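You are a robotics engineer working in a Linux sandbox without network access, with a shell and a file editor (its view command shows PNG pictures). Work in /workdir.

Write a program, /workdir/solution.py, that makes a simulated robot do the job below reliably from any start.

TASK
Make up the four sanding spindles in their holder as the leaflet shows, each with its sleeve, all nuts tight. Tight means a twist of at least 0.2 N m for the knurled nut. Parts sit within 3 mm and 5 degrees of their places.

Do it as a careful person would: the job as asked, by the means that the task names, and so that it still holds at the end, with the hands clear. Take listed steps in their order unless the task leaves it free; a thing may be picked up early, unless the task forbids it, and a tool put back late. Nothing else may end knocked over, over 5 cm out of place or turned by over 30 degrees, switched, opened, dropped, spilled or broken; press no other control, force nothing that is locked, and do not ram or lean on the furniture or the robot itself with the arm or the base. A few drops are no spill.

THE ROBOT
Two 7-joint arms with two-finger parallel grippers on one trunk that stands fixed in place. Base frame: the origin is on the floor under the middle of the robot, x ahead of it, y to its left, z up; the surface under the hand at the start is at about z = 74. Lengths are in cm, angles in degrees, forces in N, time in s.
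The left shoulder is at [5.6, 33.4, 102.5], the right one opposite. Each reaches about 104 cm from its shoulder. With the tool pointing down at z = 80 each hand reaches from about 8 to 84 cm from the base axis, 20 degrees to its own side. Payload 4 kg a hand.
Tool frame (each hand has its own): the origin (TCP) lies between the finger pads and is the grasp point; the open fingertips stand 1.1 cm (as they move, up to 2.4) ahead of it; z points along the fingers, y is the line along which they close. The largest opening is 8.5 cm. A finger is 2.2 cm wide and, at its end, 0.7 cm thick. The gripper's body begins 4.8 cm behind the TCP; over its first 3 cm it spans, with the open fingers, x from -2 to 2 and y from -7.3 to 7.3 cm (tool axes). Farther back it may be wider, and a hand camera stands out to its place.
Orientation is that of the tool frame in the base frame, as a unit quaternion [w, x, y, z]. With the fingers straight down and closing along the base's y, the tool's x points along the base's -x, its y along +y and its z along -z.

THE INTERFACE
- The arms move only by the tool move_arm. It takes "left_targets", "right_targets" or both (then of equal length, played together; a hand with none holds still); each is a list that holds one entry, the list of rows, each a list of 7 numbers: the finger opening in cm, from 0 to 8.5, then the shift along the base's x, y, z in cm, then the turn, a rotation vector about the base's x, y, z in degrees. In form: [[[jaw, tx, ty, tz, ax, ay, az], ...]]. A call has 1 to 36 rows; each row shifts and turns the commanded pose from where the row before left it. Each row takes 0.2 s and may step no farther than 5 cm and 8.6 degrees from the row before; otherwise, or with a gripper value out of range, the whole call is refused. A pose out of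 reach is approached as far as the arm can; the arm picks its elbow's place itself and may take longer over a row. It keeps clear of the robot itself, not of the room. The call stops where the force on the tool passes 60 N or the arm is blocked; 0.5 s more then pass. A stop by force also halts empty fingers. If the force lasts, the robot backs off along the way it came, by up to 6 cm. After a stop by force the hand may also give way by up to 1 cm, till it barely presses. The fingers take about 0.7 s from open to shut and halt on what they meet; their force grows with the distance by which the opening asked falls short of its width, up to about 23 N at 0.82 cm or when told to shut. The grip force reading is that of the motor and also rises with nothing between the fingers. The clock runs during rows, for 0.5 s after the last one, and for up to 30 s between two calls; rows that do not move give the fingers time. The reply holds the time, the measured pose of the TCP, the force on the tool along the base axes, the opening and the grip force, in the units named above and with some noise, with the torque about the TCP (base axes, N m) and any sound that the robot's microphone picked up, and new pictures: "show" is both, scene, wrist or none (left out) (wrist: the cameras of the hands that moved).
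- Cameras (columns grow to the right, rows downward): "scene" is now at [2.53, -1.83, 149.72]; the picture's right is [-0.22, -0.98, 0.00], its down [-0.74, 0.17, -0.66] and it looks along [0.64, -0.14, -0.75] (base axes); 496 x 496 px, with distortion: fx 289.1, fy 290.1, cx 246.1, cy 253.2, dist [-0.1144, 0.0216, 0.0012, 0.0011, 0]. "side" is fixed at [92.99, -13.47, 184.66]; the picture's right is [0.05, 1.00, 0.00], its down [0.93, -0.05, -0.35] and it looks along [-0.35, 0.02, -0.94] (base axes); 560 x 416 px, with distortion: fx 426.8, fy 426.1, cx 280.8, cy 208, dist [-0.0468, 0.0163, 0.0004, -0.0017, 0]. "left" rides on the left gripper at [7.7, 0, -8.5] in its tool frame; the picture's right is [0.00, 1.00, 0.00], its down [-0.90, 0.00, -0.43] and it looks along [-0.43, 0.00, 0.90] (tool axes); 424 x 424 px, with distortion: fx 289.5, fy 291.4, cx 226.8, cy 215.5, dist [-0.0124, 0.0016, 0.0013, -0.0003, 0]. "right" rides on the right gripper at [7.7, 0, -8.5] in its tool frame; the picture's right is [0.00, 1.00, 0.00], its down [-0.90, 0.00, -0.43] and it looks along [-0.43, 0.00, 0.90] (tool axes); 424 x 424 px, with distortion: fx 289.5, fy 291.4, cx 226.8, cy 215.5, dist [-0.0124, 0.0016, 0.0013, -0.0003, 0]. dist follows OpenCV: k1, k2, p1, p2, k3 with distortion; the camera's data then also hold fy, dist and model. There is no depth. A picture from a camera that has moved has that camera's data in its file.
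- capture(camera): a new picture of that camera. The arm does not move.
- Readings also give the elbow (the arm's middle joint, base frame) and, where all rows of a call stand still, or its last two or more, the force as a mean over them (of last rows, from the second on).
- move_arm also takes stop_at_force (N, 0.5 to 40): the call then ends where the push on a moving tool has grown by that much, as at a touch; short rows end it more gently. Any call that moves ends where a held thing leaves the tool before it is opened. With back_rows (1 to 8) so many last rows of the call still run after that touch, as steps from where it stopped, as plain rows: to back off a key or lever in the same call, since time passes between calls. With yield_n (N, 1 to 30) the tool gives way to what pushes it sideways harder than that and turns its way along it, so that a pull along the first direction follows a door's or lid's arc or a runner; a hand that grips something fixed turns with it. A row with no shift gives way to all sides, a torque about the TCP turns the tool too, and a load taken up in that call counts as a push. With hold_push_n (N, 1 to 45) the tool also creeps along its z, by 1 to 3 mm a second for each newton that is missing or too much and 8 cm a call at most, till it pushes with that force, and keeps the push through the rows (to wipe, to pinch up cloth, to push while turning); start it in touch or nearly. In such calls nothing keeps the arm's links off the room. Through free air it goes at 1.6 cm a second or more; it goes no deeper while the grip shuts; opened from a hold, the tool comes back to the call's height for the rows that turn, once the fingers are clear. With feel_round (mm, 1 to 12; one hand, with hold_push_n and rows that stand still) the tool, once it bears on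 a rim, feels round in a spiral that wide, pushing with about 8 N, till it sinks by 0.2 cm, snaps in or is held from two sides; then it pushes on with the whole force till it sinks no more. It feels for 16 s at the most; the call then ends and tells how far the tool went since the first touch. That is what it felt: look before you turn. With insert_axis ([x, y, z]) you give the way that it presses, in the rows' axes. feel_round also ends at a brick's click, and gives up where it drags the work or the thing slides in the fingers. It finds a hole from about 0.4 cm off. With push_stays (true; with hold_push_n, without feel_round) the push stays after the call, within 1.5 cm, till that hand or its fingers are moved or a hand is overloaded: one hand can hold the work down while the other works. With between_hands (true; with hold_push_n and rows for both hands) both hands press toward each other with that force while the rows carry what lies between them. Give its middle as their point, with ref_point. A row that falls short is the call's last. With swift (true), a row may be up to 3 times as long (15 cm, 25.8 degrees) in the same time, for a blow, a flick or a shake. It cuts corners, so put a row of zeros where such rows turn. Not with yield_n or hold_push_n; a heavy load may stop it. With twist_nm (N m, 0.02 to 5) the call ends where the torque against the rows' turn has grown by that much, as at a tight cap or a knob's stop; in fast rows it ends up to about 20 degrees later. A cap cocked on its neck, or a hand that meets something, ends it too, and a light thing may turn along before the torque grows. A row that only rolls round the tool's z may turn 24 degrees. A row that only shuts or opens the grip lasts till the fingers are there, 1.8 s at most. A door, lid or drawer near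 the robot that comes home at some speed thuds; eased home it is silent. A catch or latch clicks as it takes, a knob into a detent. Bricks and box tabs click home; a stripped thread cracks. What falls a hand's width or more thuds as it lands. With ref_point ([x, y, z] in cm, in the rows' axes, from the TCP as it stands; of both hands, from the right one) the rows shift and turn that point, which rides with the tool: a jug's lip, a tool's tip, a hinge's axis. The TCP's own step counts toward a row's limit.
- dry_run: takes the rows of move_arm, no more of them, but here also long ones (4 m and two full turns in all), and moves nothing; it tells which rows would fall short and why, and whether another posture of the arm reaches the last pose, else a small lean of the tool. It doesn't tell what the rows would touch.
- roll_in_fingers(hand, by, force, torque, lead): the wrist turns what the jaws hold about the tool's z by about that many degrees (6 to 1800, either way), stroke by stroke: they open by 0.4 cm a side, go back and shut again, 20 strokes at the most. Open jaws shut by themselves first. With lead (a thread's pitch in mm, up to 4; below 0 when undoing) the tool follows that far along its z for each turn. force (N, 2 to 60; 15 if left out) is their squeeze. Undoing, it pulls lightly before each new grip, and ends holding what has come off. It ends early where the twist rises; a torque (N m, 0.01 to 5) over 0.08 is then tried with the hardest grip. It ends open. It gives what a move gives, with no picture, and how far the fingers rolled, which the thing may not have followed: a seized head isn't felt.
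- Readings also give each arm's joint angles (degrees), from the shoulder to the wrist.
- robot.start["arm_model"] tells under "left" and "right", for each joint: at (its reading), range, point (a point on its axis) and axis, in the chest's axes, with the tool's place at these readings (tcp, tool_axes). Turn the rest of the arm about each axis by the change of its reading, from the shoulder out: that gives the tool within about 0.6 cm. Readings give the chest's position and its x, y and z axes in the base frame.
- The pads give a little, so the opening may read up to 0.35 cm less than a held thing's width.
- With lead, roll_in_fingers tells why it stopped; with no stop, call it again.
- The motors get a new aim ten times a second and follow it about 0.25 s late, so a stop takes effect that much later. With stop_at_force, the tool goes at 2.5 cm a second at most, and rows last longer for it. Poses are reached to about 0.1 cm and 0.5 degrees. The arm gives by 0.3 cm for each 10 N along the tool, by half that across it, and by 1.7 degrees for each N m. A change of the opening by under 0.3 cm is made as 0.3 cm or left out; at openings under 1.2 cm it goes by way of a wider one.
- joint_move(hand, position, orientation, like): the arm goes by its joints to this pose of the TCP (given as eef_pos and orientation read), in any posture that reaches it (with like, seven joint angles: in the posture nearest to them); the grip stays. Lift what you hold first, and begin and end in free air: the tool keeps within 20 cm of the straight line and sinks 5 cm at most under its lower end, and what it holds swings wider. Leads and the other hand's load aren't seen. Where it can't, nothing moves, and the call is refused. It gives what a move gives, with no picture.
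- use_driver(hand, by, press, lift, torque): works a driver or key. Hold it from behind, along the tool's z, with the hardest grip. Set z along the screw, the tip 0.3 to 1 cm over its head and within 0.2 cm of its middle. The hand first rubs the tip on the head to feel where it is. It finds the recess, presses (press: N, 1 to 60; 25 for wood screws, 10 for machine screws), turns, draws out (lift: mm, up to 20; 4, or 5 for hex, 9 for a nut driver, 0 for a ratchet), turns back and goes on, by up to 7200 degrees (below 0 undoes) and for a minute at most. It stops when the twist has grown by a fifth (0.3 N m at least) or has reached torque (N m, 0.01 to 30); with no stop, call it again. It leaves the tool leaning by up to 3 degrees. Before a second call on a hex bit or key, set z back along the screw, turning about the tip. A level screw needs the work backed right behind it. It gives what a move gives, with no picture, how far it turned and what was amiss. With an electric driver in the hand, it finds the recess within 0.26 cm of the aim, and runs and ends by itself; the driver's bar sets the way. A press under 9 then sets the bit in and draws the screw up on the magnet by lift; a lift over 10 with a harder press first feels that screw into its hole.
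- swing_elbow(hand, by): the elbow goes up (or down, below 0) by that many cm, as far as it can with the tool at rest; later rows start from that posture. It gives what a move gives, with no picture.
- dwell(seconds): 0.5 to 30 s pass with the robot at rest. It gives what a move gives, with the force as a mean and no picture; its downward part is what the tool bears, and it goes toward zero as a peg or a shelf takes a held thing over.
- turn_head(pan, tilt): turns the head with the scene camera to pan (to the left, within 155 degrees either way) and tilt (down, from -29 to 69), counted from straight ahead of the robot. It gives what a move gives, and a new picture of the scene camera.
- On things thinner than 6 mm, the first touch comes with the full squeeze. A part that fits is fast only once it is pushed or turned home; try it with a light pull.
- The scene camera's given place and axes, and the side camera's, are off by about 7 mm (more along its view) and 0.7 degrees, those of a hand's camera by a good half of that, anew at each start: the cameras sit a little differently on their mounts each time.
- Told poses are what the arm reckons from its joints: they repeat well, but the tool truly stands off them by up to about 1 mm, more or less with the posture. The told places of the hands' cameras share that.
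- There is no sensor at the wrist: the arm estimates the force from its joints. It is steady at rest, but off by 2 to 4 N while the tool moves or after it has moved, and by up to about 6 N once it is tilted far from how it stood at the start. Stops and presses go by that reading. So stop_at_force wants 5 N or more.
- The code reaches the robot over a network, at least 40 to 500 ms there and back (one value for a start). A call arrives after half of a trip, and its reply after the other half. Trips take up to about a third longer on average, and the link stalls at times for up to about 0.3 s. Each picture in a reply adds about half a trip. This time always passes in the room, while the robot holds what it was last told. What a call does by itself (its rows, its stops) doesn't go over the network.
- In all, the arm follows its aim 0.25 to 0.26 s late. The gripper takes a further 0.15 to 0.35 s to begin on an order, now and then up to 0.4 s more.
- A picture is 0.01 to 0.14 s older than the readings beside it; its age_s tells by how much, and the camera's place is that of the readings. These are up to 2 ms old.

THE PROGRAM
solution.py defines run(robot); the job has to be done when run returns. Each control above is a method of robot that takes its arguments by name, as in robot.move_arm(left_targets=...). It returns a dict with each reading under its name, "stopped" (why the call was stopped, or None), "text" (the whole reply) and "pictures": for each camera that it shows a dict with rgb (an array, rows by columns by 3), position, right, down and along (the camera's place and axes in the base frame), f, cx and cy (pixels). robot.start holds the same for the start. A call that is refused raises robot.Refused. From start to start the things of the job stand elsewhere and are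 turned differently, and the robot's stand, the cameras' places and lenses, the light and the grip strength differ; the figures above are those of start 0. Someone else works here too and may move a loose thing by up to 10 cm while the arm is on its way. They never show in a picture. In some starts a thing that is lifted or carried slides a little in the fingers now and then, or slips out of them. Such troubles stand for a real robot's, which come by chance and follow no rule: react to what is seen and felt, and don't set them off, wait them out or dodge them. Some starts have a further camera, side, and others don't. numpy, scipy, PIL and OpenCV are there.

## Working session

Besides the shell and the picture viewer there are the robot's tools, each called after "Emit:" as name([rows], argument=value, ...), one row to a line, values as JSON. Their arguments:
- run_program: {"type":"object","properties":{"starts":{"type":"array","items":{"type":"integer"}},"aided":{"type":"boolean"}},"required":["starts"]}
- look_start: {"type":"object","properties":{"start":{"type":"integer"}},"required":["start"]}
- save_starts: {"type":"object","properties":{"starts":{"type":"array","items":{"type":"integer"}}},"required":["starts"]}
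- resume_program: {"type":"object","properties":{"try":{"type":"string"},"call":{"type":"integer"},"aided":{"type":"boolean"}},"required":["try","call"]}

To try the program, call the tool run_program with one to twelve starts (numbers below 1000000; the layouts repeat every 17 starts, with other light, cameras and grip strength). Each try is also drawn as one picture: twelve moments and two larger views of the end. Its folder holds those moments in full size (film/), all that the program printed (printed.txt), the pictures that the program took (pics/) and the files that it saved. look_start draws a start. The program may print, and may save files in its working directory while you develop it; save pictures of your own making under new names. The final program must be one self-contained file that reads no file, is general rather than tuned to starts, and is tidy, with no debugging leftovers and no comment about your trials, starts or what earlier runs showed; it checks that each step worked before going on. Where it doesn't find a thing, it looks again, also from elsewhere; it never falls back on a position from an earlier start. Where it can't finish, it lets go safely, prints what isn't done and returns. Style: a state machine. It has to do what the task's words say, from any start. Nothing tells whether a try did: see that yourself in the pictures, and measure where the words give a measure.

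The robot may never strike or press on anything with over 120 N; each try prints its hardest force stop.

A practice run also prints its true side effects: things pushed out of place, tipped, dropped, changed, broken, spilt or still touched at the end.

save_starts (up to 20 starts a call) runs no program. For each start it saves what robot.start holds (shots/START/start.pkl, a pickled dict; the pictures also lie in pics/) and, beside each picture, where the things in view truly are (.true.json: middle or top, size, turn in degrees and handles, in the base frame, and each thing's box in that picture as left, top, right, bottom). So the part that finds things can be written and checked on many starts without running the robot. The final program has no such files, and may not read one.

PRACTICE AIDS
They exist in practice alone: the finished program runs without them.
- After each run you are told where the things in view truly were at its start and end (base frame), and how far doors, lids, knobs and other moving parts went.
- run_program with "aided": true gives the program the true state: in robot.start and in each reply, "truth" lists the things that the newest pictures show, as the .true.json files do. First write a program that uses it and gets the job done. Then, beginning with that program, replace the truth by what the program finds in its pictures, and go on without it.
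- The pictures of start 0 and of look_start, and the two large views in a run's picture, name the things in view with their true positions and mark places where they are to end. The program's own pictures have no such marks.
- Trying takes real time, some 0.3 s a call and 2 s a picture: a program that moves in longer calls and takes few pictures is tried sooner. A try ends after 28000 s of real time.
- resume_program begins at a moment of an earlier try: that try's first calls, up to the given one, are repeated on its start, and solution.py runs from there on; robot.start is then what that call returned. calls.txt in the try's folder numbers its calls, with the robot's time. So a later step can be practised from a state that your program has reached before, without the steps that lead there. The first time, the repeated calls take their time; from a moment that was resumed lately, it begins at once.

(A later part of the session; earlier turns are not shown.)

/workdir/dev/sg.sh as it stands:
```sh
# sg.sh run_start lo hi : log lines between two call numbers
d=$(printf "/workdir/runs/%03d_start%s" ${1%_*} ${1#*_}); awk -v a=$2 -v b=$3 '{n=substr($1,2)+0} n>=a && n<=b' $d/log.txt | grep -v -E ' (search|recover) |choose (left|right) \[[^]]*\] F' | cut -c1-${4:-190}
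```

```bash
cd /workdir; sed -n 1,300p src/p6_job.py
```

```text
# ---------------------------------------------------------------- the job

TABLE = 74.0
SOFT_SQUEEZE = 0.32     # a harder grip cracks a sleeve and closes a drum's bore
TIGHT = 0.2             # N m
THREAD_LEAD = 1.25      # mm
SETBACKS_PER_STEP = 14


class State(Enum):
    SURVEY = auto()
    CALIBRATE = auto()
    NEXT_STEP = auto()
    CHOOSE = auto()
    SEARCH = auto()
    APPROACH = auto()
    GRASP = auto()
    SET_DOWN = auto()
    ALIGN = auto()
    FIT = auto()
    TIGHTEN = auto()
    CHECK = auto()
    RESEAT = auto()
    RECOVER = auto()
    FINISH = auto()
    END = auto()


@dataclass(eq=False)
class Step:
    """One part to be put on one spindle."""
    kind: Kind
    spindle: int
    setbacks: int = 0
    offered: bool = False       # a part has been over the spindle, and may be on it
    twist: float = 0.0          # to which a nut was tightened
    done: bool = False
    failed: list = field(default_factory=list)      # the grips that did not get hold of a part

    def __str__(self):
        return f"{self.kind} on the {SIZES[self.spindle]} spindle"

    @property
    def seat(self):
        """The height of the seated part's foot over the table."""
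        if self.kind is NUT:
            return DRUM_TOP + (WASHERS[0].height if self.spindle else 0.0)
        return DRUM_TOP if self.kind.family == "washer" else FLANGE_TOP


class Job:
    """The state machine: each state is the method of its name, which gives the next state."""

    def __init__(self, robot):
        self.link = Link(robot)
        self.left, self.right = Hand(self.link, "left"), Hand(self.link, "right")
        self.steps = [Step(kind, SIZES.index(kind.size)) for kind in DRUMS + SLEEVES + WASHERS]
        self.steps += [Step(NUT, spindle) for spindle in range(4)]
        self.views = []         # the pictures of the survey
        self.scene = None
        self.stations = []      # for each spindle: the hand that fits its parts, its yaw, and where it sees the axis
        self.step = self.grip = None
        self.second_round = False
        self.hand = self.left   # the hand at work; the other one is parked
        self.held = None        # the part in its fingers, in the tool frame
        self.viewpoints = []    # from where the step's part is still to be looked for, in groups

    def run(self):
        state = State.SURVEY
        while state is not State.END:
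            try:
                state = getattr(self, state.name.lower())()
            except (Trouble, self.link.robot.Refused) as trouble:
                print(f"{self.step or 'getting ready'}: {trouble}")
                state = self.after_trouble(state)

    def after_trouble(self, state):
        if state is State.FINISH:
            return State.END
        if self.step is None:
            return State.FINISH
        self.step.setbacks += 1
        if state in (State.APPROACH, State.GRASP):
            self.step.failed.append(self.grip)
            self.plan_search(self.grip.part.middle)
        return State.RECOVER if self.step.setbacks <= SETBACKS_PER_STEP + 2 else State.FINISH

    # ---- moving about and looking

    @property
    def table(self):
        return self.scene.table if self.scene else TABLE

    def use(self, hand):
        if hand is not self.hand:
            self.park()
            self.hand = hand

    def park(self):
        self.travel(Pose(np.array(PARKING[self.hand.name]), 180 * self.hand.side))
        self.hand.unwind_shoulder()

    def rise(self):
        pose = self.hand.pose
        if pose.at[2] < self.table + TRAVEL - 0.5:
            self.hand.must_go(self.hand.within_reach(pose.at_height(self.table + TRAVEL)), step=1.5)

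    def travel(self, goal):
        """Crosses the bench at a safe height, to the goal or to a place above it."""
        hand = self.hand
        self.rise()
        start, end = hand.pose, hand.within_reach(goal.at_height(max(goal.at[2], self.table + TRAVEL)))
        for waypoint in plan_route(self.scene, hand, start, end) if self.scene else [end]:
            stride = 1 if hand is self.left else 2
            legs = 1 + int(max(abs(waypoint.yaw - start.yaw) / 60, apart(waypoint.at, start.at) / 20) / stride)
            for leg in range(1, legs + 1):
                hand.must_go(start.towards(waypoint, leg / legs))
                hand.lift_elbow()
            start = waypoint

    def overview(self, x, y):
        """The hand and pose that look straight down on a place from high up."""
        hand = self.left if y > 0 else self.right
        return hand, Pose(np.array([x, y, self.table + OVERVIEW]), 180 * hand.side, 28)

    def look_from(self, hand, pose):
        self.use(hand)
        self.travel(pose)
        return hand.look()

    def further_viewpoints(self):
        places = [(48, y) for y in (-12, -36, -60)] + [(72, y) for y in (-60, -36, -12, 6, 24)]
        places += [(58, 22), (48, 22), (48, 2), (58, 2), (58, -12), (58, -36), (58, -60)]
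        return [self.overview(x, y) for x, y in places]

    def plan_search(self, place=None):
        """Lines up the views of a search: first close ones from several sides of a place, if one is given."""
        self.scene.sights, self.viewpoints = [], [[viewpoint] for viewpoint in self.further_viewpoints()]
        self.scene.wary = bool(self.step and len(self.step.failed) % 2)
        if place is not None:
            hand = min((self.left, self.right), key=lambda hand: apart(hand.shoulder, place))
            at = np.array([*place[:2], self.table + TRAVEL + 5])
            poses = [hand.within_reach(Pose(at, hand.yaw_at(at, winding), 10)) for winding in (250, 180, 110)]
            self.viewpoints.insert(0, [(hand, pose) for pose in poses
                                       if hand.reaches(pose) and self.scene.clearance(pose, hand_points(OPEN)) > 1])

    # ---- getting ready

    def survey(self):
        """Looks over the bench with both hand cameras, and finds the holder and the leaflet."""
        for y in (-12, -36, -60, 22, 2):
            self.add_view(*self.overview(58, y))
        others = iter(self.further_viewpoints())
        while (holder := find_holder(self.views, TABLE)) is None:
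            viewpoint = next(others, None)
            if viewpoint is None:
                raise Trouble("the holder is not to be seen")
            self.add_view(*viewpoint)
        self.rebuild_scene(holder)
        return State.CALIBRATE

    def add_view(self, hand, pose):
        try:
            self.views.append(self.look_from(hand, pose))
        except Trouble as trouble:
            print(f"getting ready: one view is left out, {trouble}")

    def rebuild_scene(self, holder):
        self.scene = Scene(holder, find_leaflet(self.views, holder.origin[2]))
        for view in self.views:
            self.scene.observe(view)

    def calibrate(self):
        """Sights the flanges from all sides and feels the table's height, to correct holder and cameras."""
        holder = self.scene.holder
        for hand, along in ((self.left, 4), (self.right, 12)):
            at = holder.to_base([along, 0, TRAVEL + 1])
            for winding in (220, 290, 130, 45):
                pose = hand.within_reach(Pose(at, hand.yaw_at(at, winding)))
                if hand.reaches(pose) and abs(pose.lean) < 25 and self.scene.clearance(pose, hand_points(OPEN)) > 1:
                    self.add_view(hand, pose)
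        holder = Frame(np.array([*holder.origin[:2], self.feel_table()]), holder.yaw)
        for _ in range(2):
            sightings = [(view, seen) for view in self.views if (seen := sight_flanges(view, holder, view.fingers))]
            if len(sightings) < 3:
                raise Trouble("the holder's flanges are not to be seen")
            holder = calibrate(sightings, holder, 0.04)
            for view in self.views:
                view.place()
        self.rebuild_scene(holder)
        self.stations = [self.sight_spindle(spindle) for spindle in range(4)]
        return State.NEXT_STEP

    def feel_table(self):
        hand = self.hand

        def over(spot):
            return Pose(spot + (fingertip(3.0) + 3) * UP, hand.yaw_at(spot, 180))

        spot = self.scene.free_spot(self.scene.holder.to_base([12, -12, 0]), lambda spot: can_work(hand, over(spot), TABLE))
        if spot is None:
            raise Trouble("no free place on the table")
        pose = over(spot)
        hand.jaw = 3.0
        self.travel(pose)
        hand.must_go(pose, stop_at_force=2 * TOUCH)
        if not hand.touch_down(6, 0.15):
            raise Trouble("the table is not to be felt")
        height = hand.position[2] - fingertip(hand.opening)
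        self.rise()
        hand.jaw = OPEN
        return height

    def sight_spindle(self, spindle):
        """Measures a spindle's place in the posture in which parts are put on it."""
        flange = self.scene.flanges[spindle]
        at = flange.foot + (TRAVEL - 2 - FLANGE_TOP) * UP
        poses = {hand: Pose(at, hand.yaw_along(self.scene.holder.yaw, at)) for hand in (self.right, self.left)}
        hand = next((hand for hand in poses if can_work(hand, poses[hand], self.table)),
                    min(poses, key=lambda hand: apart(hand.shoulder, at)))
        self.use(hand)
        self.travel(poses[hand])
        hand.must_go(poses[hand])
        view = hand.look()
        hidden = view.fingers | view.cover([Solid(Kind("spindle", "", 0.65, 6.4), flange.foot).points()], 2)
        seen = fit_solid(view, flange, hidden, (0.15, 0.15, 0, 0, 0, 0.05))
        axis = seen.foot if seen.support > 0.7 and apart(seen.foot, flange.foot) < 0.25 else flange.foot
        return hand, poses[hand].yaw, axis - FLANGE_TOP * UP

    # ---- fetching a part

    def next_step(self):
        """Takes up the first step that is neither done nor given up, and needs none that was given up.

        The steps that were given up get a second round at the end, when the bench is emptier.
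        """
        given_up = {step.spindle for step in self.steps if not step.done and step.setbacks > SETBACKS_PER_STEP}
        self.step = next((step for step in self.steps if not step.done and step.spindle not in given_up), None)
        self.plan_search()
        if self.step:
            return State.CHECK if self.step.offered else State.CHOOSE
        if self.second_round or not given_up:
            return State.FINISH
        self.second_round = True
        for step in self.steps:
            step.setbacks = 0
        return State.NEXT_STEP

    def choose(self):
        """Chooses part, hand and grip: if it can, so that the part goes straight to its spindle."""
        parts = [part for part in self.scene.loose if part.kind == self.step.kind]
        grips = [plan_grip(self.scene, part, self.taker(part), direct_poses, self.step.failed) for part in parts]
        for poses, too_dear in ((fetching_poses, DETOUR), (awkward_poses, 3 * DETOUR)):
            if not any(grip and grip.cost < too_dear for grip in grips):
                grips += [plan_grip(self.scene, part, hand, poses, self.step.failed)
                          for part in parts for hand in (self.left, self.right)]
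        if not any(grips):
            return State.SEARCH
        self.grip = min(filter(None, grips), key=lambda grip: grip.cost - 10 * grip.part.support)
        return State.APPROACH

    def taker(self, part):
        """The hand that puts an upright part on its spindle, or that turns a fallen one."""
        return self.stations[self.step.spindle][0] if part.upright else self.right

    def search(self):
        if not self.viewpoints:
            print(f"{self.step}: found no such part within reach")
            self.step.setbacks = SETBACKS_PER_STEP + 1
            return State.NEXT_STEP
        for hand, pose in self.viewpoints.pop(0):
            hand.jaw = OPEN
            self.scene.observe(self.look_from(hand, pose), sought=self.step.kind, searching=True)
        return State.CHOOSE

    def approach(self):
        """Comes down over the part in two stages, and measures it anew at each."""
        hand = self.grip.hand
        self.use(hand)
        self.rise()
        hand.jaw = self.grip.opening
        self.travel(self.grip.pose)
        self.confirm_part()
        part, pose = self.grip.part, self.grip.pose
        hand.must_go(pose.at_height(part.middle[2] + part.half_height + fingertip(hand.jaw) + 2.7), step=1.5)
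        self.confirm_part()
        return State.GRASP

    def confirm_part(self):
        """Measures the part anew. One that is hidden or propped up may not show well, but must not have gone."""
        old, view = self.grip.part, self.hand.look()
        blocked = self.scene.sight(view.eye, old) < -0.6 * old.kind.radius
        shown = self.scene.observe(view, sought=old.kind)
        part = next((part for part in shown if agree(part, old) and part.propped == old.propped
                     and (part.axis @ old.axis > 0 or old.kind is not NUT)), None)
        if part is None and (blocked or old.propped) and old in self.scene.loose:
            return
        if part is None:
            self.scene.forget(old)
            raise Trouble("the part is not as it was seen")
```

```bash
cd /workdir; sed -n 300,571p src/p6_job.py
```

```text
            raise Trouble("the part is not as it was seen")
        self.grip = self.grip.following(part)
        if self.scene.gaps(self.grip.points, part).min() < LEAST_ROOM - 0.1:
            raise Trouble("something is in the fingers' way")

    def grasp(self):
        """Shuts the fingers on the part, and measures how it sits in them."""
        hand, part, pose, width = self.hand, self.grip.part, self.grip.pose, self.grip.width
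        self.scene.forget(part)
        hand.must_go(pose.at_height(hand.aim[2]))
        if part.propped or part.kind.family == "washer" and part.foot[2] < self.table + 1:
            advance = (fingertip(width) - fingertip(hand.opening)) * pose.axes[:, 2] @ -UP
            hand.must_go(pose.at_height(pose.at[2] + FEELING), step=0.5, stop_at_force=1.5 * TOUCH)
            if not hand.touch_down(FEELING + (advance + 0.2 if part.propped else 1.0), 0.08) and not part.propped:
                raise Trouble("the table is not to be felt")
            pose = pose.at_height(hand.position[2] + advance)
            hand.must_go(pose)
        else:
            hand.must_go(pose, step=0.5, stop_at_force=1.5 * TOUCH)
            hand.settle(pose)
        hand.set_jaw(width - (SOFT_SQUEEZE if part.kind.family in ("drum", "sleeve") else 1.1 if part.propped else width))
        if not self.grips(width):
            raise Trouble(f"the fingers shut to {hand.opening:.2f} cm, not on the part")
        self.hold(centred(part.kind, part.middle, turn("z", skew(part, pose.yaw)) @ part.axis))
        self.hold(self.measure_held(hand.look(), self.carried, (0.2, 0.1, 0, 0, 0, 0.08)))
        self.plan_search()
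        direct = (part.upright and not part.propped and hand is self.taker(part) and pose.lean == 0
                  and np.linalg.norm(pose.at - grip_pose(part, pose.yaw, 0, self.table).at) < 0.4)
        return State.ALIGN if direct else State.SET_DOWN

    def grips(self, width):
        return abs(self.hand.opening - width) < 0.3 and self.hand.read("grip_force") > 1.5

    def still_holds(self):
        return self.grips(self.held.width([0, 1, 0]))

    def hold(self, part):
        axes = self.hand.axes
        self.held = part.moved(-axes.T @ self.hand.position, axes.T)

    @property
    def carried(self):
        """The held part in the base frame."""
        return self.held.moved(self.hand.position, self.hand.axes)

    def measure_held(self, view, guess, slack):
        hidden = view.fingers | view.cover(self.scene.alike(guess.kind))
        part = fit_solid(view, guess, hidden, slack, (6, 3, 2), self.hand.pose.yaw)
        if part.support < 0.6:
            raise Trouble("the part does not sit in the fingers as it should")
        return part

    def follow_slide(self, view):
        """Measures how far the held part has slid down in the fingers, and takes that into account."""
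        known = self.carried
        slide = best_shift(view, [known], view.fingers, np.arange(0.1, -2, -0.05)[:, None] * UP)
        part = self.measure_held(view, replace(known, foot=known.foot + slide), (0.04, 0.04, 0.2, 0, 1.5, 0.02))
        slid = known.foot[2] - part.foot[2]
        if part.tilt > 3:
            self.hold(part)
            raise Trouble("the part has turned in the fingers")
        if slid > 0.25:
            self.hold(replace(known, foot=known.foot - slid * UP))
        return slid

    def set_down(self):
        """Sets the part on a free spot where it can be taken directly; a fallen one gets its quarter turn."""
        hand, kind = self.hand, self.held.kind
        points = hand_points(hand.opening + 1.6)
        steep = carrying_pose(self.held, np.zeros(3), 0).lean > 45

        def over(spot):
            return carrying_pose(self.held, spot, hand.yaw_at(spot, winding))

        def placed(spot):
            return resting(kind, spot, over(spot).axes @ self.held.axis)

        def suits(spot):
            pose, part = over(spot), placed(spot)
            return (can_work(hand, pose, self.table) and abs(pose.wrist[1] + 15) < 45
                    and apart(spot, PARKING["left"]) > 25 and apart(spot, self.taker(part).shoulder) < 64
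                    and self.scene.clearance(pose, points) > 1.5
                    and (grip := plan_grip(self.scene, part, self.taker(part), direct_poses)) and grip.cost < 1)

        for winding in (100, 80) if steep else (180, 100, 260):
            if (spot := self.scene.free_spot(self.stations[self.step.spindle][2], suits)) is not None:
                break
        else:
            raise Trouble("no free place on the table")
        self.travel(over(spot))
        self.scene.observe(hand.look(), self.carried)
        if not suits(spot):
            raise Trouble("the spot is not free any more")
        hand.must_go(over(spot + 3 * UP), step=1.5)
        hand.must_go(over(spot + 1.5 * UP), step=0.5, stop_at_force=1.5 * TOUCH)
        hand.touch_down(2.0, 0.12)
        self.scene.loose.append(replace(placed(np.array([*self.carried.middle[:2], self.table])), support=1.0))
        self.let_go()
        self.step.offered = False
        return State.CHOOSE

    def let_go(self):
        self.hand.set_jaw(self.hand.opening + 1.4)
        self.held = None
        self.rise()

    # ---- putting it on

    def align(self):
        """Brings the part over its spindle, as it sits in the fingers now."""
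        hand, (_, yaw, axis) = self.hand, self.stations[self.step.spindle]
        above = axis + (SPINDLE_TIP + 1.6) * UP
        self.travel(carrying_pose(self.held, above, yaw))
        self.step.offered = True
        hand.must_go(carrying_pose(self.held, above, yaw), step=1.0)
        if self.follow_slide(hand.look()) > (1.5 if self.step.kind.height > 2 else 0.25):
            raise Trouble("the part has slid too far in the fingers")
        pose = carrying_pose(self.held, above - 1.0 * UP, yaw)
        hand.must_go(pose, step=0.3)
        hand.settle(pose)
        return State.FIT

    def foot_height(self):
        return self.carried.bottom[2] - self.table

    def fit(self):
        """Lowers the part on to its seat; a nut only on to the start of the thread."""
        hand, family = self.hand, self.step.kind.family
        over_seat, tolerance, step = {"washer": (0.2, 0.3, 0.15), "nut": (THREAD_RUN, 0.16, 0.06)}.get(family, (0, 1.5, 0.2))
        rest = self.step.seat + over_seat
        for attempt in range(4):
            if attempt:
                hand.send([np.zeros(6)] * 2, hold_push_n=7, feel_round=3)
                hand.resync()
            hand.touch_down(self.foot_height() - rest + 0.4, step)
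            if not self.still_holds():
                raise Trouble("the part has left the fingers")
            if self.foot_height() < rest + tolerance:
                break
        else:
            raise Trouble("the part does not go on")
        if family == "nut":
            return State.TIGHTEN
        self.let_go()
        return State.CHECK

    def tighten(self):
        """Runs the nut down its thread until it stops, and turns it home twice over."""
        hand, step, self.held = self.hand, self.step, None
        step.twist = 0.0
        for _ in range(8):
            reply = self.link.call("roll_in_fingers", hand=hand.name, by=720, torque=TIGHT, lead=THREAD_LEAD)
            hand.resync()
            if reply["stopped"] and (first := self.turn_home()) and (second := self.turn_home()):
                step.twist = max(first, second)
                break
        hand.set_jaw(2 * NUT.radius + 1.4)
        self.rise()
        hand.lift_elbow()
        return State.CHECK

    def turn_home(self):
        """Turns the nut on with the hardest grip; gives the twist that it withstood, 0 if it still turned.

        While the fingers slide round a nut that stands, its knurl makes their opening ripple.
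        They open before the hand stops, because the least turn back would loosen the nut.
        """
        hand, axis = self.hand, self.stations[self.step.spindle][2]
        start = Pose(np.array([*axis[:2], hand.position[2]]), hand.yaw_at(axis, 170) + 60)

        def roll(by, rows=1):
            hand.send([np.r_[0, 0, 0, 0, 0, by]] * rows)
            return hand.opening, hand.read("moment")[2]

        hand.jaw = 2 * NUT.radius + 1.4
        hand.must_go(start)
        hand.settle(start)
        hand.set_jaw(0.0)
        if not self.grips(2 * NUT.radius):
            raise Trouble("the nut is not in the fingers")
        roll(-8, 8)
        openings, twists = np.transpose([roll(-3) for _ in range(20)])
        hand.jaw = 2 * NUT.radius + 1.4
        roll(-2, 6)
        if min(np.ptp(openings[:10]), np.ptp(openings[10:])) < 0.05:
            return 0.0
        return np.sort(twists)[-4:].mean() - np.mean([roll(7)[1] for _ in range(10)])

    def check(self):
        """Looks whether the part sits on its seat; if none shows, also from two other sides."""
        step = self.step
        hand, yaw, axis = self.stations[step.spindle]
        seat = Solid(step.kind, axis + step.seat * UP)
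        hand.jaw = OPEN
        for other_yaw in (yaw, hand.yaw_at(axis, 185), hand.yaw_at(axis, 130)):
            view = self.look_from(hand, Pose(axis + TRAVEL * UP, other_yaw))
            hidden = view.fingers | view.cover(self.scene.alike(step.kind))
            if part := find_on_spindle(view, seat, SPINDLE_TIP + 0.3 - step.seat, hidden):
                break
        else:
            step.offered, step.twist = False, 0.0
            return State.CHOOSE
        seated = part.foot[2] - seat.foot[2] < 0.3 and part.tilt < 5
        if not seated or step.kind is NUT and step.twist < TIGHT:
            self.grip = Grip(hand, part, grip_pose(part, yaw, 0, self.table))
            return State.RESEAT
        self.scene.mounted.append(seat)
        self.scene.observe(view)
        step.done = True
        return State.NEXT_STEP

    def reseat(self):
        """Takes hold of a part that hangs on its spindle, to lift or unscrew it and put it on anew."""
        hand, step = self.hand, self.step
        print(f"{step}: not home yet")
        step.setbacks += 1
        if step.setbacks > SETBACKS_PER_STEP:
            return State.NEXT_STEP
        hand.jaw = self.grip.opening
        self.travel(self.grip.pose)
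        if step.kind is not NUT:
            return State.GRASP
        hand.must_go(self.grip.pose, step=0.5, stop_at_force=1.5 * TOUCH)
        if step.setbacks % 2 or self.grip.part.foot[2] < self.table + step.seat + 0.2:
            return State.TIGHTEN
        step.twist = 0.0
        for _ in range(2):
            if self.link.call("roll_in_fingers", hand=hand.name, by=-1440, lead=-THREAD_LEAD)["stopped"]:
                break
        hand.resync()
        hand.set_jaw(0.0)
        if not self.grips(2 * NUT.radius):
            raise Trouble("the nut is not in the fingers")
        pose = hand.pose
        self.hold(Solid(NUT, pose.at + self.grip.part.foot - self.grip.pose.at))
        return State.SET_DOWN

    # ---- after a setback, and at the end

    def recover(self):
        hand = self.hand
        hand.resync()
        lost = self.held and not self.still_holds()
        if lost:
            self.held = None
            self.step.offered |= apart(hand.position, self.stations[self.step.spindle][2]) < 6
            self.plan_search(hand.position)
        if self.held:
            self.rise()
            return State.SET_DOWN
        hand.set_jaw(max(hand.jaw, self.grip.opening if self.grip else OPEN))
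        self.rise()
        if self.step.setbacks > SETBACKS_PER_STEP:
            return State.NEXT_STEP
        if self.step.offered:
            return State.CHECK
        return State.SEARCH if lost or len(self.step.failed) > 1 else State.CHOOSE

    def finish(self):
        undone = [str(step) for step in self.steps if not step.done]
        twists = ", ".join(f"{step.twist:.2f}" for step in self.steps if step.kind is NUT)
        print("Not done: " + "; ".join(undone) if undone else f"All four spindles are made up; twists felt at the nuts: {twists} N m.")
        self.hand.resync()
        if self.held:
            self.hand.touch_down(self.foot_height() + 0.5, 0.3)
            self.let_go()
        self.park()
        return State.END


def run(robot):
    Job(robot).run()
```

```bash
cd /workdir; cat src/p2_find.py
```

```text
# ---------------------------------------------------------------- finding things in pictures

MAP_LOW, MAP_HIGH = np.array([15.0, -100.0]), np.array([110.0, 60.0])


@dataclass
class Frame:
    """A place on the table and a direction: `origin` lies on the table top, x points along `yaw`."""
    origin: np.ndarray
    yaw: float

    def to_base(self, points):
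        return self.origin + np.asarray(points, float) @ turn("z", self.yaw).T

    def from_base(self, points):
        return (np.asarray(points, float) - self.origin) @ turn("z", self.yaw)


def match_pattern(views, masks, z, pattern, size, widest_turn):
    """Best place and turn of a level pattern at height z in the views, with its score of up to 1.

    `masks(view)` gives boolean images; `pattern(u, v)` gives as many images of weights.
    """
    cell = 0.33
    grid = level_grid(MAP_LOW, MAP_HIGH, cell, z)
    flats = np.array([view.lay_flat([~view.fingers, *(m & ~view.fingers for m in masks(view))], grid)
                      for view in views]).sum(0)
    half = int(size / cell)
    layers = [np.pad(layer / np.maximum(flats[0], 1), half) for layer in flats[1:]]
    offsets = np.mgrid[-half:half + 1, -half:half + 1] * cell

    def attempt(yaw):
        c, s, _ = heading(yaw)
        weights = pattern(c * offsets[0] + s * offsets[1], c * offsets[1] - s * offsets[0])
        score = sum(cv2.matchTemplate(layer, np.float32(w), cv2.TM_CCORR) for layer, w in zip(layers, weights))
        best = np.unravel_index(score.argmax(), score.shape)
        return score[best] / sum(w[w > 0].sum() for w in weights), yaw, best

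    _, rough, _ = max(attempt(yaw) for yaw in range(-widest_turn, widest_turn, 5))
    score, yaw, best = max(attempt(yaw) for yaw in np.arange(rough - 3, rough + 3.1, 0.5))
    return Frame(grid[best].copy(), yaw), score


def find_holder(views, table):
    """The holder's frame: the origin lies under the thin spindle, x points to the large one."""
    middle = sum(HOLDER_ENDS) / 2

    def pattern(u, v):
        u = u + middle
        gap = np.min([np.hypot(u - at, v) - r for at, r in zip(SPINDLE_AT, FLANGE_RADII)], axis=0)
        block = (u > HOLDER_ENDS[0]) & (u < HOLDER_ENDS[1]) & (np.abs(v) < HOLDER_HALF_WIDTH)
        return [(block & (gap > 0)) - 2.0 * (gap < 0), 3.0 * (gap < 0) - 1.0 * (gap > 0) * (np.abs(v) < 5)]

    frame, score = match_pattern(views, lambda view: (view.wood, view.pale), table + FLANGE_TOP, pattern, 17, 180)
    return Frame(frame.to_base([-middle, 0, -FLANGE_TOP]), frame.yaw) if score > 0.55 else None


def find_leaflet(views, table):
    """The leaflet's frame: the origin is the middle of its front edge, x points to its back."""
    def pattern(u, v):
        span = np.abs(v) < LEAFLET_HALF_WIDTH
        edge = span & (u > 0) & (u < 1.5)
        before = (u > -1.5) & (u < 0) & span
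        beside = (u > -1.5) & (u < 1.0) & ~span & (np.abs(v) < LEAFLET_HALF_WIDTH + 3)
        return [1.0 * edge + 0.1 * (span & (u > 1.5) & (u < 8)) - before - beside, 0.3 * (before | beside)]

    frame, score = match_pattern(views, lambda view: (view.paper, view.table), table, pattern, 25, 50)
    return frame if score > 0.4 else None


def blobs(view, family, hidden):
    """Contours of the patches that have the colour of this family."""
    if family == "drum":        # where shadows are as dark as rubber, they are still warmer
        masks = [view.dark & ~grow(view.red, 1), grow(~grow(~view.dark | (view.warmth > -0.15), 2), 2)]
    elif family == "sleeve":
        masks = [cv2.morphologyEx(np.uint8(view.red), cv2.MORPH_CLOSE, np.ones((3, 3))) > 0]
    elif family == "nut":
        masks = [view.blue | grow(view.brass, 2)]
    else:
        masks = [view.colour_of(family) & ~grow(view.blue, 3)]
    contours = [contour for mask in masks for contour in
                cv2.findContours(np.uint8(mask & ~hidden), cv2.RETR_EXTERNAL, cv2.CHAIN_APPROX_NONE)[0] if len(contour) > 16]
    if family == "sleeve":      # the thin far rim may show with gaps
        contours += [cv2.convexHull(contour) for contour in contours]
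    return [contour[:, 0] for contour in contours]


def inscribed(view, contour, low, high):
    """Feet and radii of the widest upright cylinders between two levels that fit inside a contour."""
    cell = 0.08
    shapes = [view.onto(contour, z)[:, :2] for z in (low, high)]
    start = shapes[0].min(0) - 2 * cell
    size = np.int32((shapes[0].max(0) - start) / cell) + 3
    if size.max() * cell > 45 or apart(start, view.eye) > 2 * (view.eye[2] - low):
        return []
    room = np.inf
    for shape in shapes:
        pad = 50
        canvas = np.zeros(size + 2 * pad, np.uint8)
        cv2.fillPoly(canvas, [np.int32(((shape - start) / cell + pad).round())[:, ::-1]], 1)
        room = np.minimum(room, cv2.distanceTransform(canvas, cv2.DIST_L2, 5)[pad:-pad, pad:-pad] * cell)
    room = cv2.GaussianBlur(room, (0, 0), 1)
    found = []
    for peak in sorted(np.argwhere((room > 0.45) & (room < 3.3) & (room == maximum_filter(room, 19))), key=lambda p: -room[tuple(p)]):
        foot = np.r_[start + peak * cell, low]
        if all(apart(foot, other) > radius for other, radius in found):
            found.append((foot, room[tuple(peak)]))
    return found


def own_colour(view, solid, hidden):
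    """The share of the pixels just inside the visible outline that have this part's colour."""
    _, pixels, normals = outline(view, solid.points())
    inside = (pixels - 1.75 * normals)[in_sight(view, pixels, hidden)]
    return view.sample(view.colour_of(solid.kind.family), inside).mean() if len(inside) else 0.0


def colour_fits(view, solid, hidden):
    """Whether the pixels just inside the outline look like this part, and those outside like the bench."""
    _, pixels, normals = outline(view, solid.points())
    seen = in_sight(view, pixels, hidden)
    outside = np.r_[(pixels + 5 * normals)[seen], (pixels + 12 * normals)[seen]]
    least = 0.3 if solid.kind is NUT and not solid.upright else 0.6     # blue blurs away next to brass
    return (seen.sum() >= 8 and own_colour(view, solid, hidden) > least
            and view.sample(view.table | view.wood, outside).mean() > 0.33)


def on_stand(view, washer, hidden):
    """Whether the stand's peg shows in the washer's bore; from afar, whether the stand shows around it."""
    if np.linalg.norm(view.eye - washer.foot) > 30:
        return view.sample(view.wood & ~hidden, view.project(washer.points(1.2))).mean() > 0.1
    bore = view.project(replace(washer, grown=0.2 - washer.kind.radius).points(count=8))
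    return np.percentile(view.sample(view.warmth, bore), 75) > 0.12


def collar_shows(view, nut):
    """The share of brass where the nut's collar should be."""
    collar = view.cover([replace(nut, kind=Kind("collar", "", 0.85, COLLAR)).points()])
    return (view.brass & collar).sum() / (collar.sum() + 1)


def find_upright(view, table, hidden):
    """The parts that stand upright in a picture, on the table or (washers) on their stand."""
    found = []
    for family, seat in (("drum", 0), ("sleeve", 0), ("nut", 0), ("washer", 0), ("washer", STAND_SEAT)):
        kinds, z = FAMILIES[family], table + seat
        collar = COLLAR if family == "nut" else 0.0
        for contour in blobs(view, family, hidden):
            for foot, radius in inscribed(view, contour, z + collar, z + kinds[0].height):
                solid = nearest_size(Solid(kinds[0], foot - collar * UP), radius)
                if abs(solid.grown) > 0.6:
                    continue
                solid = fit_solid(view, solid, hidden, (0.5, 0.5, 0, 0, 0, 0.5))
                solid = nearest_size(solid, solid.kind.radius + solid.grown)
                if (abs(solid.grown) < 0.22 and solid.support > 0.65 and solid.visible > 0.55
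                        and colour_fits(view, solid, hidden)
                        and (family != "washer" or on_stand(view, solid, hidden) == (seat > 0))
                        and (family != "nut" or collar_shows(view, resting(NUT, solid.foot, -UP)) < 0.2)):
                    found.append(solid)
    return distinct(found)


def overlap(one, other):
    return apart(one.middle, other.middle) < 0.8 * (one.kind.radius + other.kind.radius)


def distinct(parts):
    """Of parts that are readings of one and the same thing, the best supported."""
    kept = []
    for part in sorted(parts, key=lambda part: -part.support * part.visible ** 0.5 * part.kind.radius):
        if not any(overlap(part, other) for other in kept):
            kept.append(part)
    return kept


def fit_at_rest(view, part, hidden, also=()):
    """Fits a part that keeps its height, and its tilt unless it leans on something."""
    leaning = 0.1 < part.slope < 0.999
    slack = (0.3, 0.3, 0.1, 4, 4, 0.05) if leaning else (0.3, 0.3, 0, 6 * part.lying, 0, 0.1)
    return fit_solid(view, replace(part, grown=0.0), hidden, slack, yaw=bearing(part.axis), also=also)


def find_fallen(view, kind, table, hidden):
    """The parts of this kind that lie on their sides on the table, and nuts that are upside down."""
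    found, size = [], math.hypot(2 * kind.radius, kind.height)
    shifts = level_grid((-0.9, -0.9), (1, 1), 0.15, 0).reshape(-1, 3)
    axes = [heading(yaw) for yaw in range(0, 180, 15)]
    if kind is NUT:
        axes += [-axis for axis in axes + [UP]]

    def merit(part):
        """A nut's collar must show unless it points away from the camera."""
        if part.support < 0.75 or part.visible < 0.7 or abs(part.grown) > 0.13:
            return 0.0
        brass = collar_shows(view, part) if kind is NUT else 0.0
        sight = (view.eye - part.middle) / np.linalg.norm(view.eye - part.middle)
        return part.support + brass if kind is not NUT or brass > 0.08 or sight @ part.axis > 0.3 else 0.0

    for contour in blobs(view, kind.family, hidden):
        (x, y), sides, _ = cv2.minAreaRect(np.float32(view.onto(contour, table + kind.radius)[:, :2]))
        spot = np.array([x, y, table])
        if (not 0.6 * size < math.hypot(*sides) < 2 * size or apart(spot, view.eye) > 1.5 * (view.eye[2] - table)
                or any(apart(spot, other.middle) < size / 2 for other in found)):
            continue
        fits = []
        for axis in axes:
            guess = resting(kind, spot, axis)
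            fits.append(fit_at_rest(view, replace(guess, foot=guess.foot + best_shift(view, [guess], hidden, shifts)), hidden))
        best = max(fits, key=merit)
        if merit(best) and colour_fits(view, best, hidden):
            found.append(best)
    return found


def crossings(sight, other, kind, table):
    """The points at which blobs of this kind's colour and size in two pictures (view, hidden) can be one thing."""
    boxes = [[cv2.minAreaRect(contour) for contour in blobs(view, kind.family, hidden)] for view, hidden in (sight, other)]
    for (centre, sides, _), (other_centre, _, _) in itertools.product(*boxes):
        ray = np.linspace(sight[0].onto(centre, table)[0], sight[0].onto(centre, table + 12)[0], 120)
        miss = np.linalg.norm(other[0].project(ray) - other_centre, axis=1)
        point = ray[miss.argmin()]
        pixel = (point - sight[0].eye) @ sight[0].axes[:, 2] / sight[0].focus[0]
        if miss.min() * pixel < 1.0 and 0.6 < max(sides) * pixel / max(2 * kind.radius, kind.height) < 1.7:
            yield point


def find_propped(sight, other, kind, table, levels):
    """Parts of this kind at any height and tilt, as two pictures (view, hidden) show them.

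    `levels(point)` gives the heights over the table at which something can rest flat there.
    """
    view, hidden = sight
    axes = [UP] + [turn("yz", [tilt, yaw]) @ UP for tilt in (30, 60, 90) for yaw in range(0, 180 if tilt == 90 else 360, 45)]

    def fit_freely(part):
        for reach in ((8, 6, 4), (3, 2)):
            part = fit_solid(view, part, hidden, (0.5, 0.5, 0.5, 15, 15, 0.04), reach, bearing(part.axis), [other])
        return part

    def merit(part):
        """Of two readings that the pictures bear out about as well, that of a part which rests flat is the likelier."""
        good = (part.support > 0.75 and part.visible > 0.55 and abs(part.grown) < 0.12 and part.bottom[2] > table - 0.4
                and min(own_colour(view, part, hidden), own_colour(other[0], part, other[1])) > 0.3)
        return good * (part.support + 0.12 * (part.slope < 0.001 or part.slope > 0.999))

    found = []
    for point in crossings(sight, other, kind, table):
        free = max((fit_freely(centred(kind, point, axis, propped=True)) for axis in axes), key=merit)
        guesses = [replace(resting(kind, np.array([*free.middle[:2], table + level]), axis), propped=level > 0)
                   for level in levels(free.middle) for axis in (free.axis, -free.axis, UP)]
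        guesses = [fit_at_rest(view, guess, hidden, [other]) for guess in guesses if abs(guess.middle[2] - free.middle[2]) < 1.2]
        best = max([fit_at_rest(view, guess, hidden, [other]) for guess in guesses] + [free], key=merit)
        if merit(best):
            found.append(best)
    return distinct(found)


def agree(one, other):
    """Whether two readings of a part are much the same."""
    return (one.kind == other.kind and apart(one.middle, other.middle) < 1.5 and abs(one.axis @ other.axis) > 0.96
            and abs(one.middle[2] - other.middle[2]) < 0.6)


def nearest_size(solid, radius):
    kind = min(FAMILIES[solid.kind.family], key=lambda k: abs(k.radius - radius))
    return replace(solid, kind=kind, grown=radius - kind.radius)


def flanges(holder):
    return [Solid(Kind("flange", size, radius, 0.0), holder.to_base([at, 0, FLANGE_TOP]))
            for size, radius, at in zip(SIZES, FLANGE_RADII, SPINDLE_AT)]


def best_shift(view, solids, hidden, shifts):
    """That one of the shifts which puts the solids' outlines on the strongest steps of contrast."""
    score = np.zeros(len(shifts))
    for solid in solids:
        spots, _, normals = outline(view, solid.points(), 40)
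        pixels = view.project(spots + shifts[:, None])
        rise = np.max([view.sample(image, pixels + 2 * normals) - view.sample(image, pixels - 2 * normals)
                       for image in view.contrast(solid.kind.family)], axis=0)
        score += (np.clip(rise, -10, 40) * in_sight(view, pixels, hidden)).sum(1)
    return shifts[score.argmax()]


def sight_flanges(view, holder, hidden):
    """The pixels of the middles of those flanges that show well, by spindle."""
    expected = flanges(holder)
    shift = best_shift(view, expected, hidden, level_grid((-1.6, -1.6), (1.65, 1.65), 0.1, 0).reshape(-1, 3))
    fits = [fit_solid(view, replace(f, foot=f.foot + shift), hidden, (0.3, 0.3, 0, 0, 0, 0.1), (4, 2, 2)) for f in expected]
    return {k: view.project(f.middle) for k, f in enumerate(fits) if f.visible > 0.8 and f.support > 0.6}


def calibrate(sightings, holder, height_slack):
    """Fits the holder's frame and the hand cameras' mounts to sightings (view, pixels of flanges).

    The mounts are corrected in place; each view may be a little off, as the arm's told pose is.
    """
    mounts = list({id(view.mount): view.mount for view, _ in sightings}.values())
    slack = np.r_[2, 2, height_slack, 3, np.tile([0.3, 0.3, 0.3, 0.35, 0.35, 0.35], len(mounts)),
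                  np.full(3 * len(sightings), 0.04)]

    def unpack(x):
        x = x * slack
        split = 4 + 6 * len(mounts)
        return Frame(holder.origin + x[:3], holder.yaw + x[3]), x[4:split].reshape(-1, 6), x[split:].reshape(-1, 3)

    def misfit(x):
        frame, errors, shifts = unpack(x)
        middles = np.array([f.middle for f in flanges(frame)])
        off = []
        for (view, seen), shift in zip(sightings, shifts):
            view.place(next(e for e, mount in zip(errors, mounts) if mount is view.mount))
            off.append((view.project(middles[list(seen)] + shift) - list(seen.values())).ravel() / 0.25)
        off = np.concatenate(off)
        return np.r_[off / (1 + (off / 2) ** 2) ** 0.25, x]

    frame, errors, _ = unpack(least_squares(misfit, np.zeros(len(slack))).x)
    for mount, error in zip(mounts, errors):
        mount[:] = error
    for view, _ in sightings:
        view.place()
    return frame


def track(view, part, hidden):
    """The part where a picture shows it close to its known place, else None."""
    fitted = fit_at_rest(view, part, hidden)
    good = fitted.support > 0.75 and fitted.visible > 0.55 and abs(fitted.grown) < 0.16
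    return fitted if good and own_colour(view, fitted, hidden) > 0.25 else None


def has_gone(view, part, hidden):
    """Whether a picture shows the part's place without it."""
    seen = in_sight(view, outline(view, part.points())[1], hidden)
    return seen.mean() > 0.6 and own_colour(view, replace(part, grown=-0.15), hidden) < 0.2


def find_on_spindle(view, seat, rise, hidden):
    """The part, if it shows on its seat or up to `rise` above it."""
    shift = best_shift(view, [seat], hidden, np.arange(0, rise, 0.1)[:, None] * UP)
    for foot, play, tilt in ((seat.foot, 0.06, 0), (seat.foot + shift, 0.2, 8)):
        part = fit_solid(view, replace(seat, foot=foot), hidden, (play, play, 0.3, tilt, tilt, 0.05))
        if part.support > 0.6 and own_colour(view, part, hidden) > 0.5:
            return part
    return None
```

```bash
cd /workdir; ls runs/028_start87 | head; ls runs/028_start87/pics | sed -n 1,5p; ls runs/028_start87/pics | wc -l; sh dev/sg.sh 28_87 400 520 | cut -c1-220 | head -70; cat dev/exp6.py
```

```text
cal.pkl
calls.txt
film
film.png
log.txt
pics
printed.txt
rec.pkl
solution.py
000_left.json
000_left.png
000_right.json
000_right.png
000_scene.json
494
[401]    sees ['[51.54 15.48 76.34] t0 y0 s1.00']
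[403]    sees ['[51.48 15.48 76.34] t0 y0 s0.84']
[403] t638 approach left [51.4  15.55 81.24] F[-1.4, -0.2, -0.2]
[410] t644 measure_held [51.46 15.48 76.19] d[-0.02  0.02  0.  ] tilt 0.0 g-0.07 s1.00 v0.79 o3.68 gf35.7
[410] t644 grasp left [51.46 15.51 78.32] F[-0.6, 0.8, 0.3] foot 2.20
[411] medium washer on the medium spindle: the left hand stopped: stopped in row 5 (left hand): the held thing left the tool; the commanded pose is now the measured one
[417]    sees ['[50.21 17.66 76.34] t0 y0 s1.00']
[420]    sees ['[50.25 17.4  76.34] t0 y0 s1.00']
[424]    sees ['[50.01 17.26 76.34] t0 y0 s1.00']
[424] t663 choose left [50.01 17.26 76.19] w165 l0 c2.9
[426]    sees ['[50.28 17.37 76.34] t0 y0 s0.97']
[428]    sees ['[50.49 17.23 76.34] t0 y0 s0.88']
[428] t672 approach left [50.31 17.46 81.2 ] F[-0.6, 0.2, 0.7]
[433] medium washer on the medium spindle: the fingers shut to 0.00 cm, not on the part
[438]    sees ['[50.16 17.73 76.34] t0 y0 s1.00']
[441]    sees ['[49.98 17.56 75.14] t0 y0 P s1.00']
[445]    sees ['[50.   17.56 75.14] t0 y0 P s1.00']
[445] t695 choose left [50.   17.56 74.99] w215 l0 c5.2
[448]    sees ['[50.01 17.57 75.14] t0 y0 P s1.00']
[450]    sees ['[49.93 17.53 75.14] t0 y0 P s0.90']
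[450] t706 approach left [49.95 17.54 80.05] F[-0.5, -0.3, 0.5]
[456] medium washer on the medium spindle: the fingers shut to 2.67 cm, not on the part
[460]    sees ['[49.91 19.03 76.34] t0 y0 s1.00']
[463]    sees ['[49.99 18.77 76.34] t0 y0 s1.00']
[466]    sees ['[49.76 18.6  76.34] t0 y0 s1.00']
[466] t729 choose left [49.76 18.6  76.19] w115 l0 c3.0
[468]    sees ['[49.81 18.59 76.34] t0 y0 s1.00']
[470]    sees ['[49.83 18.26 76.34] t0 y0 s0.86']
[470] t736 approach left [49.83 18.72 80.76] F[-0.9, 0.1, 0.1]
[476] medium washer on the medium spindle: the fingers shut to 0.00 cm, not on the part
[482]    sees ['[49.2  18.9  76.34] t0 y0 s1.00']
[485]    sees ['[49.03 18.73 75.14] t0 y0 P s1.00']
[488]    sees ['[49.03 18.74 75.14] t0 y0 P s1.00']
[488] t762 choose left [49.03 18.74 74.99] w165 l0 c5.1
[490]    sees ['[49.02 18.74 75.14] t0 y0 P s1.00']
[492]    sees ['[48.96 18.76 75.14] t0 y0 P s0.88']
[492] t770 approach left [48.97 18.7  79.96] F[-0.3, 0.4, 0.5]
[498] medium washer on the medium spindle: the fingers shut to 2.65 cm, not on the part
[503]    sees ['[49.27 18.98 76.34] t0 y0 s1.00']
[506]    sees ['[49.31 18.76 76.34] t0 y0 s1.00']
[509]    sees ['[49.08 18.57 76.34] t0 y0 s1.00']
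[509] t794 choose left [49.08 18.57 76.19] w265 l0 c3.3
[514]    sees ['[49.25 19.15 76.34] t0 y0 s1.00']
[516]    sees ['[49.37 19.38 76.34] t0 y0 s0.94']
[516] t808 approach left [49.21 19.2  81.23] F[-0.4, -0.1, -0.3]
[519] medium washer on the medium spindle: the fingers shut to 0.00 cm, not on the part


# ---- experiment: drop parts on purpose over the stand or the holder
import random as _rd
_init = Job.__init__
def _i(self, robot):
    _init(self, robot); _rd.seed(int(robot.start['left_eef_pos'][0] * 100) + _SEED)
    self.steps = _STEPS(self.steps)
Job.__init__ = _i
_al = Job.align
def _align(self):
    st = self.step; st.n = getattr(st, 'n', 0) + 1; hand = self.hand; sc = self.scene
    if st.n > _DROPS.get(st.kind.family, 0): return _al(self)
    for _ in range(200):
        if st.kind.family in ('washer', 'nut') and _rd.random() < _STAND and sc.board.any():
            B = sc.grid[sc.board]; spot = B[_rd.randrange(len(B))] + [_rd.uniform(-1.5, 1.5), _rd.uniform(-1.5, 1.5), _rd.uniform(5, 10)]
        else:
            spot = sc.holder.to_base([_rd.uniform(-3, 28), _rd.uniform(-5.5, 5.5), _rd.uniform(10.5, 14)])
        pose = carrying_pose(self.held, spot, hand.yaw_at(spot, _rd.choice([120, 180, 220])))
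        if can_work(hand, pose, self.table) and sc.clearance(pose, hand_points(OPEN)) > 1: break
    self.travel(pose); hand.must_go(pose); hand.set_jaw(hand.opening + 2); st.setbacks = 0; st.failed.clear()
    r = self.link.call('dwell', seconds=1.5); r = self.link.robot.capture(camera=hand.name)
    T = [t for t in r.get('truth') or [] if all(w in t['name'] for w in str(st.kind).split()) and not any(apart(t['centre'], m.foot) < .5 and m.kind == st.kind for m in sc.mounted)]
    T = min(T, key=lambda t: apart(t['centre'], spot), default=None)
    raise Trouble(f'DROP over {sc.holder.from_base(spot).round(1)} -> ' + (f"{sc.holder.from_base(T['centre']).round(1)} tilt {T['tilt']}" if T else 'unseen'))
_align.__name__ = 'align'
Job.align = _align
```

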